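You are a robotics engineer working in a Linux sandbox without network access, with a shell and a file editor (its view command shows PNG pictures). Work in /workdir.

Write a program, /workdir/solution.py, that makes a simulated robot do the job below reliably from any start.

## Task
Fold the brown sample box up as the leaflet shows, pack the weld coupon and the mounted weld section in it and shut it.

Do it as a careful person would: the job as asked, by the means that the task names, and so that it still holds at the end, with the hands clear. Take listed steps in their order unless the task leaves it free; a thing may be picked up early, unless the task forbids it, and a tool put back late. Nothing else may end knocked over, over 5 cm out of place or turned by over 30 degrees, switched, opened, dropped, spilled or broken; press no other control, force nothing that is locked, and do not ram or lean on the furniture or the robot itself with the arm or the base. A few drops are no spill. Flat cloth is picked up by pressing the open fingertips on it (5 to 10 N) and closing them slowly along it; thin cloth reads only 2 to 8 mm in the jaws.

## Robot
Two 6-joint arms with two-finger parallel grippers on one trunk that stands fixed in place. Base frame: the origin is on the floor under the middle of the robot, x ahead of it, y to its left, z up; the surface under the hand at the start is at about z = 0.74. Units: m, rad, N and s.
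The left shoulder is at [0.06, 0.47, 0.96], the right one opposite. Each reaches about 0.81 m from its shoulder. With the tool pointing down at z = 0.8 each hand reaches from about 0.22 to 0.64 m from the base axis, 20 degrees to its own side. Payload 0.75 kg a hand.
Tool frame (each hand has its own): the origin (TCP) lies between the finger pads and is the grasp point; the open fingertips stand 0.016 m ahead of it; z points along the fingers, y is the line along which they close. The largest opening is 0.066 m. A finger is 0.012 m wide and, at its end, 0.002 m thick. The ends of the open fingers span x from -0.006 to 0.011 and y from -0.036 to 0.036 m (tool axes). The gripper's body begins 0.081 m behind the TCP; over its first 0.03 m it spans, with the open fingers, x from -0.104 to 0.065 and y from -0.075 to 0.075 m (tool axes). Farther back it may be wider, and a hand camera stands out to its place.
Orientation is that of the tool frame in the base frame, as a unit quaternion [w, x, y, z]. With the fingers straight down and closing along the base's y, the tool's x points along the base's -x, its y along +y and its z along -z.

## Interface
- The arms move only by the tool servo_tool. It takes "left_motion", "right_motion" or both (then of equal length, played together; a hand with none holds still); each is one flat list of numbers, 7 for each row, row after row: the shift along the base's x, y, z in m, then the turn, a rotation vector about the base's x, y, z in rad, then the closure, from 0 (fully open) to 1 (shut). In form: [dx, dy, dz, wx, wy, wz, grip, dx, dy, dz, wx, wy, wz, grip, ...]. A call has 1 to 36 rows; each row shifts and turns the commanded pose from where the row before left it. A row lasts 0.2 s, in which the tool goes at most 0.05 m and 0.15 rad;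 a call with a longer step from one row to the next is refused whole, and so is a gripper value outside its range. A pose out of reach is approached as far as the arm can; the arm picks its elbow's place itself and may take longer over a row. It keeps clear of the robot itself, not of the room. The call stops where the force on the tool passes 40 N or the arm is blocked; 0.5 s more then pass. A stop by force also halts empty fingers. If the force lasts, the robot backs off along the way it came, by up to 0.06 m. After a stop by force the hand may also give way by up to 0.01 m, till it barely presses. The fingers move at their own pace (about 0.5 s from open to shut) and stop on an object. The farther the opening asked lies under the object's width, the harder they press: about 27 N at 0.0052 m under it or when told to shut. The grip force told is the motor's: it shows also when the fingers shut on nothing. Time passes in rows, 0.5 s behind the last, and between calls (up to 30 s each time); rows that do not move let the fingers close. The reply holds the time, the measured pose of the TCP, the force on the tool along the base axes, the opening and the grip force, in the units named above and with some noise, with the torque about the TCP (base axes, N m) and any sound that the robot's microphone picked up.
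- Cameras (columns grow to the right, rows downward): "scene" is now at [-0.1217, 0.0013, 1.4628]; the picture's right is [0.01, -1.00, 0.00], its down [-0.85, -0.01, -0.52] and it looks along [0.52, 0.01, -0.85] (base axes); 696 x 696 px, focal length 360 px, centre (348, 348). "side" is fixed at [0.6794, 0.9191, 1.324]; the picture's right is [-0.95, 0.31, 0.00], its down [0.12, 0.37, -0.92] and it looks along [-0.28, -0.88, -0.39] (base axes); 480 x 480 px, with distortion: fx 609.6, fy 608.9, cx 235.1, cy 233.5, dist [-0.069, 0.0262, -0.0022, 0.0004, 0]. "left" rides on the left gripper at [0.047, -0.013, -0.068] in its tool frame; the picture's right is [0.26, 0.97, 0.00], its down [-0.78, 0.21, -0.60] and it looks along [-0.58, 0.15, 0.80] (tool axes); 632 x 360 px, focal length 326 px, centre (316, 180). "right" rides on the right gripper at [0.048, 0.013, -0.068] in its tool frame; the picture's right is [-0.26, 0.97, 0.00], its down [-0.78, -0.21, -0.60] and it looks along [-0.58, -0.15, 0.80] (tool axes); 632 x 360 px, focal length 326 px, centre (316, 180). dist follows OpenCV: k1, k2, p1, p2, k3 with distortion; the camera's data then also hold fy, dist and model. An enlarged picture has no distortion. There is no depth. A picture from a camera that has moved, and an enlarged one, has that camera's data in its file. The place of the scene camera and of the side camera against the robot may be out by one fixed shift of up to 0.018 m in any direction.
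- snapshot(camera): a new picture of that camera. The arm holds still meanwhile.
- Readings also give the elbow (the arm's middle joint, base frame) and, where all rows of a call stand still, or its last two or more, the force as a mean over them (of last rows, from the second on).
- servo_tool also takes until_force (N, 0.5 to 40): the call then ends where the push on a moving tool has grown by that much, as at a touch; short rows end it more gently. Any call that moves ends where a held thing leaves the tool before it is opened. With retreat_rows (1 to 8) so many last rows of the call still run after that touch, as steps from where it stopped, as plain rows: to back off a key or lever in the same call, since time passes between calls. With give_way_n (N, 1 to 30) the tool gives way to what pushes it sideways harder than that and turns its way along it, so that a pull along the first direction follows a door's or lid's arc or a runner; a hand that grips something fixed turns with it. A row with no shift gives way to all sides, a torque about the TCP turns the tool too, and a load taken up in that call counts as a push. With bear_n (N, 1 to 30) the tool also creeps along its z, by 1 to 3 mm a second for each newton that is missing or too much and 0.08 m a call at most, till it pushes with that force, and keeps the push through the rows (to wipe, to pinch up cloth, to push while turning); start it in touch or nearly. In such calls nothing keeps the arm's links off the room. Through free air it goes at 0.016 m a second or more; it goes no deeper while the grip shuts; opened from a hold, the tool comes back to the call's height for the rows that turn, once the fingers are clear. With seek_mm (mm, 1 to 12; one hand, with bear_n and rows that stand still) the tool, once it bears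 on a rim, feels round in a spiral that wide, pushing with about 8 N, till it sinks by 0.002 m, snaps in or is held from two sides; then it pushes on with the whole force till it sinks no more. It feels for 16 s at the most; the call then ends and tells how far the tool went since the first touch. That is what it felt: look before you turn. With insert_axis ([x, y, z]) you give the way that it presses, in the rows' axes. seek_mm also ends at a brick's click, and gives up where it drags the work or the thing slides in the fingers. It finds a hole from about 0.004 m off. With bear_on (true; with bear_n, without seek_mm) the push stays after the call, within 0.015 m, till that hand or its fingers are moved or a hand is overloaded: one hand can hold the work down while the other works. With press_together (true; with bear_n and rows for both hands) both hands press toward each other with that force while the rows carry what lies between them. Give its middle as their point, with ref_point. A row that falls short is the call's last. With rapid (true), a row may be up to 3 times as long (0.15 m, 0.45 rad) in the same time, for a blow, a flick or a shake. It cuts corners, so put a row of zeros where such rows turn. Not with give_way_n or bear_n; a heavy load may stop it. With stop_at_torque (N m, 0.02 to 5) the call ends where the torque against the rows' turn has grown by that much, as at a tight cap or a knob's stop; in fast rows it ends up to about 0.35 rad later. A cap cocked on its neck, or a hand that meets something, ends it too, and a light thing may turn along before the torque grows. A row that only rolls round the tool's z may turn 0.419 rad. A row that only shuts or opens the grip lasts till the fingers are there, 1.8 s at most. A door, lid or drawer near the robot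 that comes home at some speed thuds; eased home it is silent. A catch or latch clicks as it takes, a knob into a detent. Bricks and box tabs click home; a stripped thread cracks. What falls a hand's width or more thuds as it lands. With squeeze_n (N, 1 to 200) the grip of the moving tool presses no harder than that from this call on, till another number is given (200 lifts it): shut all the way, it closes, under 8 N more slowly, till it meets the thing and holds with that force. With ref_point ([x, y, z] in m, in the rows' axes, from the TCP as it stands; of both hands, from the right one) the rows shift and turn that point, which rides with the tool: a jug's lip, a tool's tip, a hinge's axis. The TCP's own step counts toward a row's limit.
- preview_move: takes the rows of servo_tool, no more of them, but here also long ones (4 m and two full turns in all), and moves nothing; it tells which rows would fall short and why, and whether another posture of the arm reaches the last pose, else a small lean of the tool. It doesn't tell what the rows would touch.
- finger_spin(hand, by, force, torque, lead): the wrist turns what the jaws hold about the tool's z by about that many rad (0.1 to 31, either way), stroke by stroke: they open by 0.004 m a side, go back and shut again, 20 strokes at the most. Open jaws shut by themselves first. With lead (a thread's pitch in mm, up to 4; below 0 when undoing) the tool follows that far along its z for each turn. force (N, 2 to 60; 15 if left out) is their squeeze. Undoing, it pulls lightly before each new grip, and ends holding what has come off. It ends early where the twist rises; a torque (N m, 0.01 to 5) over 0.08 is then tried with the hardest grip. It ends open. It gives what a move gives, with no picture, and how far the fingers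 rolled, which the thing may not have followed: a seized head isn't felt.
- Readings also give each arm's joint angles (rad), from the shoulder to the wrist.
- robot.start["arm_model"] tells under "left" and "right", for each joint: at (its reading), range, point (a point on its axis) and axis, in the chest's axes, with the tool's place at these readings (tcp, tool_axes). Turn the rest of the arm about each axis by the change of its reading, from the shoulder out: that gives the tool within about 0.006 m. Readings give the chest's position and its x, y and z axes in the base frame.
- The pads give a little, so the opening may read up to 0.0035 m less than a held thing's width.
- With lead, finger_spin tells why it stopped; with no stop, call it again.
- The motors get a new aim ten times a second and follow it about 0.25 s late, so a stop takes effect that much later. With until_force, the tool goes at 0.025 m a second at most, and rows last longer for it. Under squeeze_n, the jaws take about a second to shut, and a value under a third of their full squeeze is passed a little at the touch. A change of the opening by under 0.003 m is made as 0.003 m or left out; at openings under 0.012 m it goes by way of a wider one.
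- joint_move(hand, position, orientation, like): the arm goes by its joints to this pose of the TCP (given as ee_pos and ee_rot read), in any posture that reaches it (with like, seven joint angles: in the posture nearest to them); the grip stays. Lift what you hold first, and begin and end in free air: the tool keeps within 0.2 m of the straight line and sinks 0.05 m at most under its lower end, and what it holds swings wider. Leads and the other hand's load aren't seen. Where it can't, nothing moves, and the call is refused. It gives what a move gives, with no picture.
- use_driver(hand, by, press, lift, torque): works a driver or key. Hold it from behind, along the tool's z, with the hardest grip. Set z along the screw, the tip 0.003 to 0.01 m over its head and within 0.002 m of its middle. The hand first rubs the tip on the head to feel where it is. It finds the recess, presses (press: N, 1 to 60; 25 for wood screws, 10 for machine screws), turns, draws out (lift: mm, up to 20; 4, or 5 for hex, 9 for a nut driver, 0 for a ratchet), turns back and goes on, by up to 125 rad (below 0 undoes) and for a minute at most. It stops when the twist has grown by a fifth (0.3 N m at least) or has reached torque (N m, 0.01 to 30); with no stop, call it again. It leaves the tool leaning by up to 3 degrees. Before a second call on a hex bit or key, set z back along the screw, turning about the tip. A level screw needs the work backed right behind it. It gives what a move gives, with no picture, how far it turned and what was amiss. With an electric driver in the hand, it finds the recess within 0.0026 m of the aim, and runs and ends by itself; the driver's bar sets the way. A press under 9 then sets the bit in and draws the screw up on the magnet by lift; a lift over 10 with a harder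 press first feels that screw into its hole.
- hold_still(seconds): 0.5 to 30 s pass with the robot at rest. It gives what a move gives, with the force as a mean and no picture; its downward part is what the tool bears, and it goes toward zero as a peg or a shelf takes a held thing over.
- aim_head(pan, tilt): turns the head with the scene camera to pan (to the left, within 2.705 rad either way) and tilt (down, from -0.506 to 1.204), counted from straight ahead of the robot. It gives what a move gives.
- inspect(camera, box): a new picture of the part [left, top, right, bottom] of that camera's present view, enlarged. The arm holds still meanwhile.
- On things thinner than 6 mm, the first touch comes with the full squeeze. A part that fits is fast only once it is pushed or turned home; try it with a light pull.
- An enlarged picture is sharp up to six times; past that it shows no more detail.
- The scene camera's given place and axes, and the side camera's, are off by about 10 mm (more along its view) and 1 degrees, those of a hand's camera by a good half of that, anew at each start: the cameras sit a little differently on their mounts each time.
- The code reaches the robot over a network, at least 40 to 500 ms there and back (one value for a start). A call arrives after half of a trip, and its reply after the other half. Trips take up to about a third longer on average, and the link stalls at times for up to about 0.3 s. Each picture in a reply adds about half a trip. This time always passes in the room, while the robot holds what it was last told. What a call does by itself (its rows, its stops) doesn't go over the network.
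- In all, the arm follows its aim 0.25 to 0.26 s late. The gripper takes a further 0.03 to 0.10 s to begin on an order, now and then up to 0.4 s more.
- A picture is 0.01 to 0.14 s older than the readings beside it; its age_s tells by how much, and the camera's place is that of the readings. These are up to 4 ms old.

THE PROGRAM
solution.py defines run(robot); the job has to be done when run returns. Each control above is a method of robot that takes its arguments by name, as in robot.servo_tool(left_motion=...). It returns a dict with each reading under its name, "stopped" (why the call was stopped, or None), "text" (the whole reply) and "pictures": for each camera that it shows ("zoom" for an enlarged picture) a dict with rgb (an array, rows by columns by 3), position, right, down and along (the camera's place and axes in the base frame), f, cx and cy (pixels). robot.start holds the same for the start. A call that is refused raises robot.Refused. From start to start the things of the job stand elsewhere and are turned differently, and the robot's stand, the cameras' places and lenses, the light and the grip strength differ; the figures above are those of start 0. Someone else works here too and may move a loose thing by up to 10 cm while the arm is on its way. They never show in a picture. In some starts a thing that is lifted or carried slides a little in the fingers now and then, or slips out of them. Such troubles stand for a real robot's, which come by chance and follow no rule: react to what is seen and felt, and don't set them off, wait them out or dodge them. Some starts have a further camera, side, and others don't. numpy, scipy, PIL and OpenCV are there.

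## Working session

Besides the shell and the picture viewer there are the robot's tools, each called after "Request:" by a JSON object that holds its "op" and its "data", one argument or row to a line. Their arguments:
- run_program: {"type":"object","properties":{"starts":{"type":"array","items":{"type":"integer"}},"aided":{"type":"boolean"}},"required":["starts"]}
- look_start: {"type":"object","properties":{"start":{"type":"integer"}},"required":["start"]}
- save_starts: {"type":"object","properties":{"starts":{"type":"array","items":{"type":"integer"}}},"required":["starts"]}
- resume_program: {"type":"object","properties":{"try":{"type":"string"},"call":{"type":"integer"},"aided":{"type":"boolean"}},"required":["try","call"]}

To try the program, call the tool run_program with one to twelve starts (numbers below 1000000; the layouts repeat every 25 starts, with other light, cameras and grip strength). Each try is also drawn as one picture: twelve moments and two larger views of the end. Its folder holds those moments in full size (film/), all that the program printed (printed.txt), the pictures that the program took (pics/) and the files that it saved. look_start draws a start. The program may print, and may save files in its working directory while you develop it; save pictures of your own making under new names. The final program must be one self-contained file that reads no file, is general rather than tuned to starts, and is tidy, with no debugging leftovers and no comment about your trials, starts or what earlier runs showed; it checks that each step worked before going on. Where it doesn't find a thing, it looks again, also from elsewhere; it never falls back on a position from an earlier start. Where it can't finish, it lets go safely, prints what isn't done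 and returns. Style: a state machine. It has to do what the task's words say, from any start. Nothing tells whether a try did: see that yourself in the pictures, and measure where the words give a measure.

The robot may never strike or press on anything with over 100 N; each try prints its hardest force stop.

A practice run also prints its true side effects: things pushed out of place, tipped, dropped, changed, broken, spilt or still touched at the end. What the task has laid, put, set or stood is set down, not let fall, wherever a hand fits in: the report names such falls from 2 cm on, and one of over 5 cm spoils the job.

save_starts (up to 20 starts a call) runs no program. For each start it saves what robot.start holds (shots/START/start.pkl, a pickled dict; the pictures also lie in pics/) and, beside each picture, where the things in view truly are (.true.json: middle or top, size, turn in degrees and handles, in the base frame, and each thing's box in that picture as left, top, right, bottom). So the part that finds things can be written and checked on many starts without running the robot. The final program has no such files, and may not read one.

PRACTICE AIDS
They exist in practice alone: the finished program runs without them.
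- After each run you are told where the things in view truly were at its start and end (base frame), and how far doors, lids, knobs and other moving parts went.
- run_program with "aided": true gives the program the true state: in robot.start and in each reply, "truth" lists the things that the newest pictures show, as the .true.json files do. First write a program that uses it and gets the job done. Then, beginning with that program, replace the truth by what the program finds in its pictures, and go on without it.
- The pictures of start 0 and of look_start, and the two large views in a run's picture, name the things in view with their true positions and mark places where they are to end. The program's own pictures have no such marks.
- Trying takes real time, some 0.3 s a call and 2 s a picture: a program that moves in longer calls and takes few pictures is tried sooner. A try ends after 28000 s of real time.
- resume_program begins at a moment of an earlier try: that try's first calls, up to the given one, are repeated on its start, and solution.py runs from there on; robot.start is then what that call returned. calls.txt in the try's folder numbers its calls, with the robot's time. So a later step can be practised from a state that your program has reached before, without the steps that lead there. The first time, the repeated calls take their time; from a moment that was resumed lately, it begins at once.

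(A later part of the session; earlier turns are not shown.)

View /tmp/end074.png

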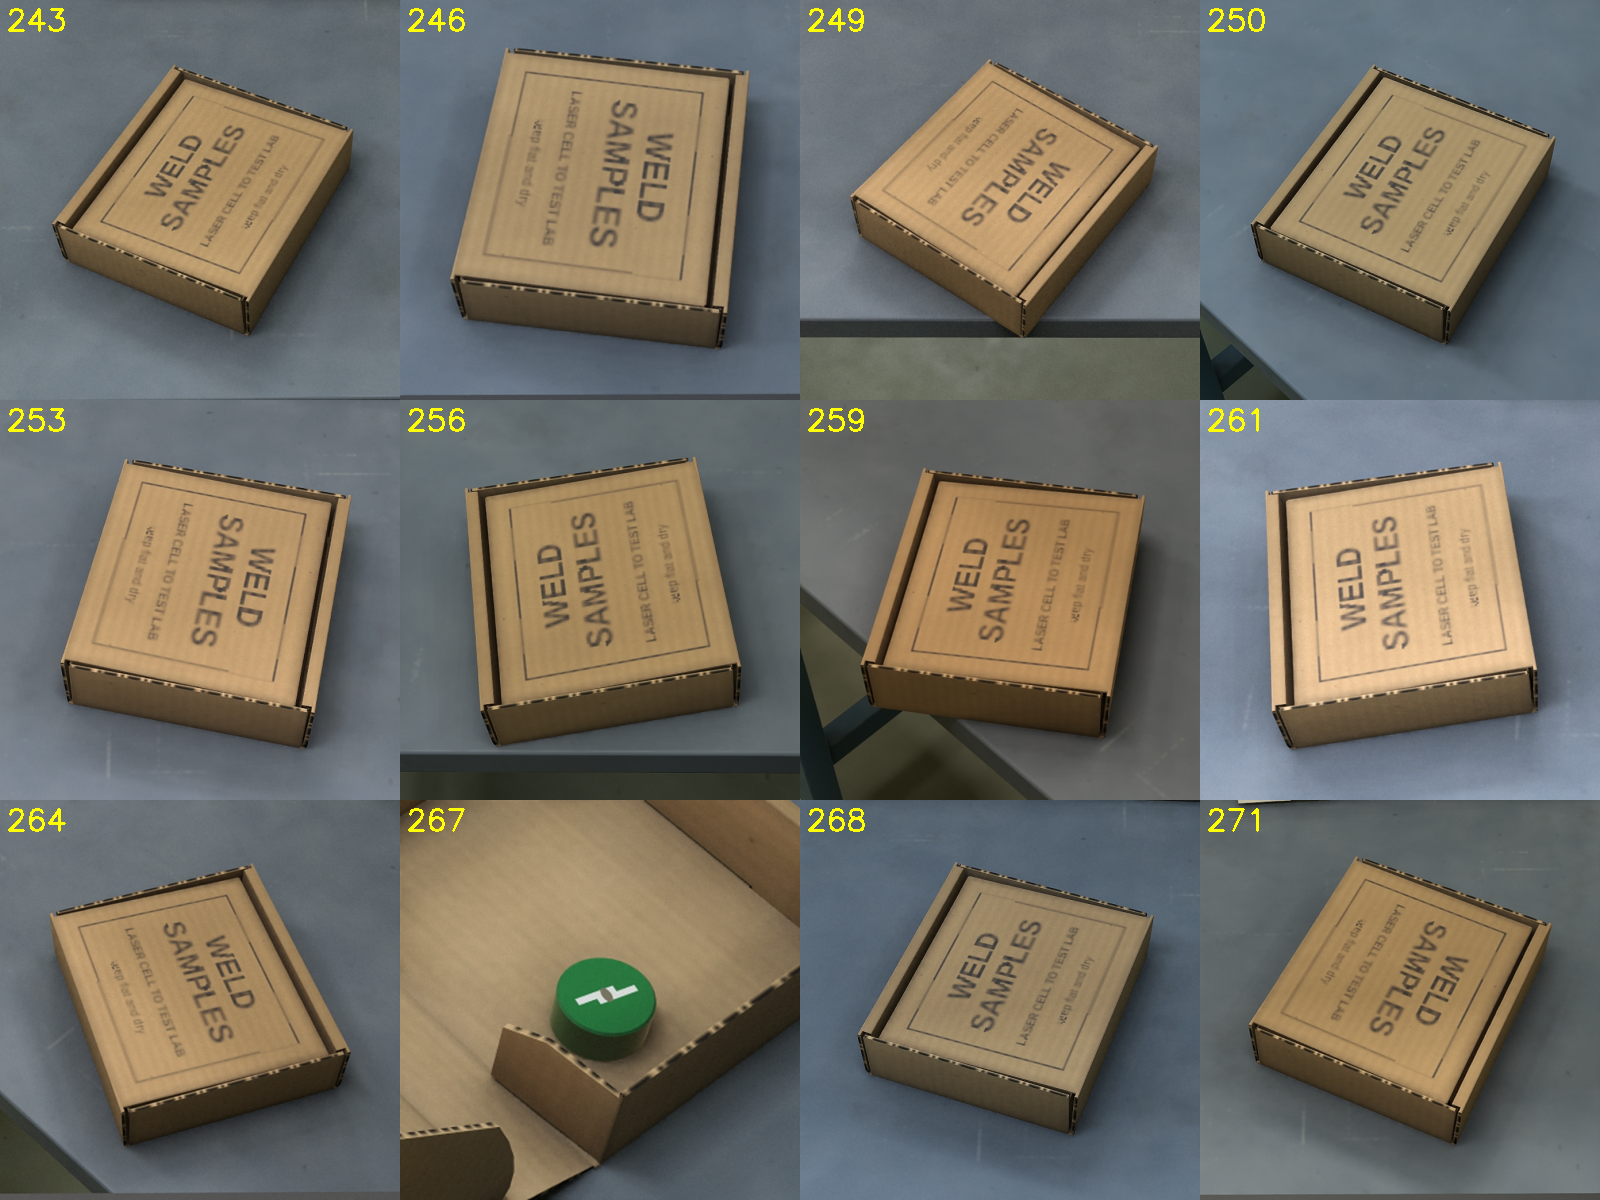

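View /workdir/runs/074_start267/film.png

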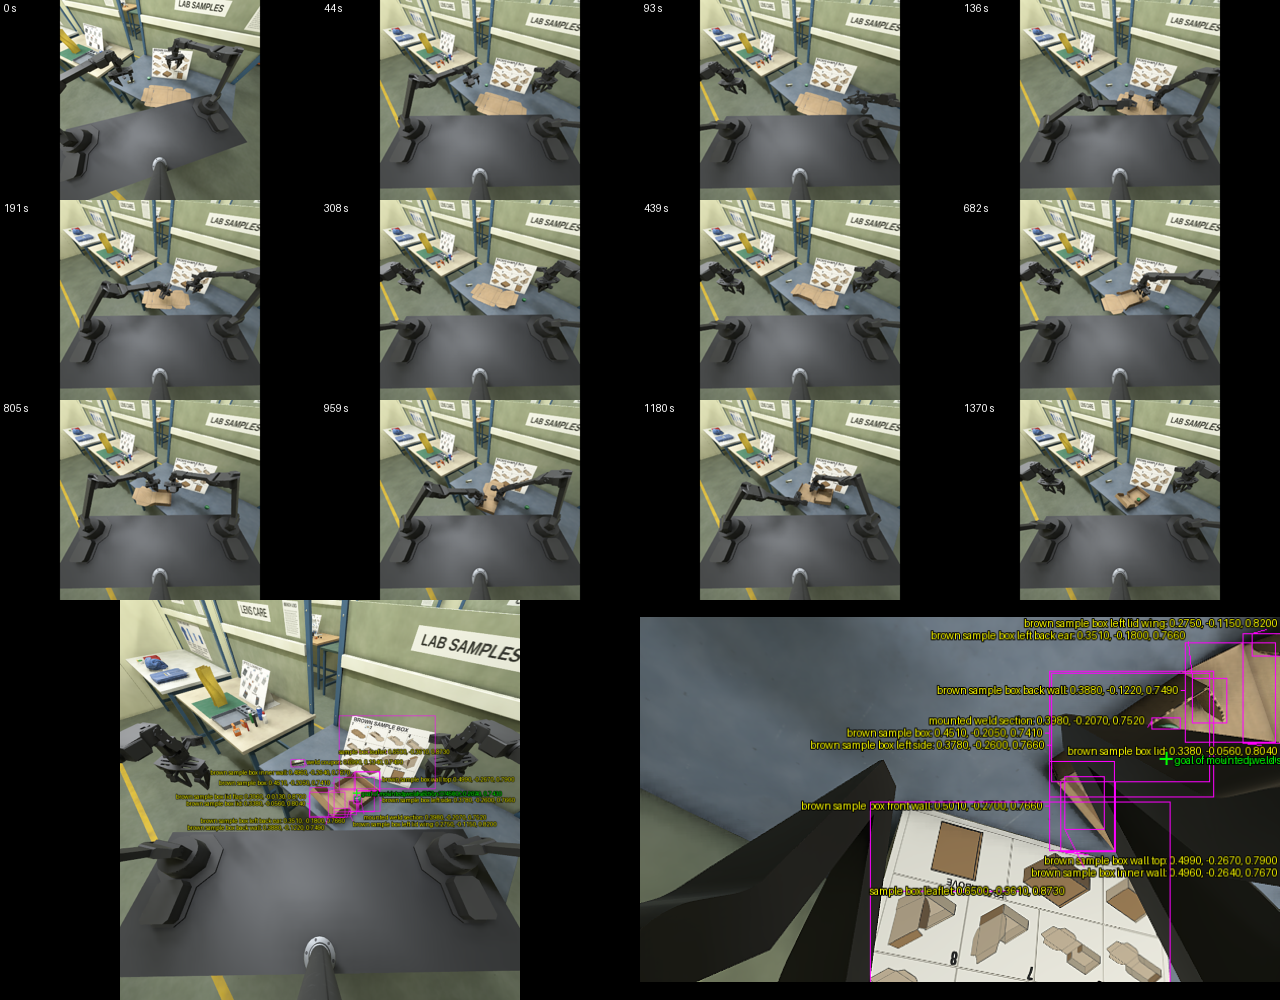

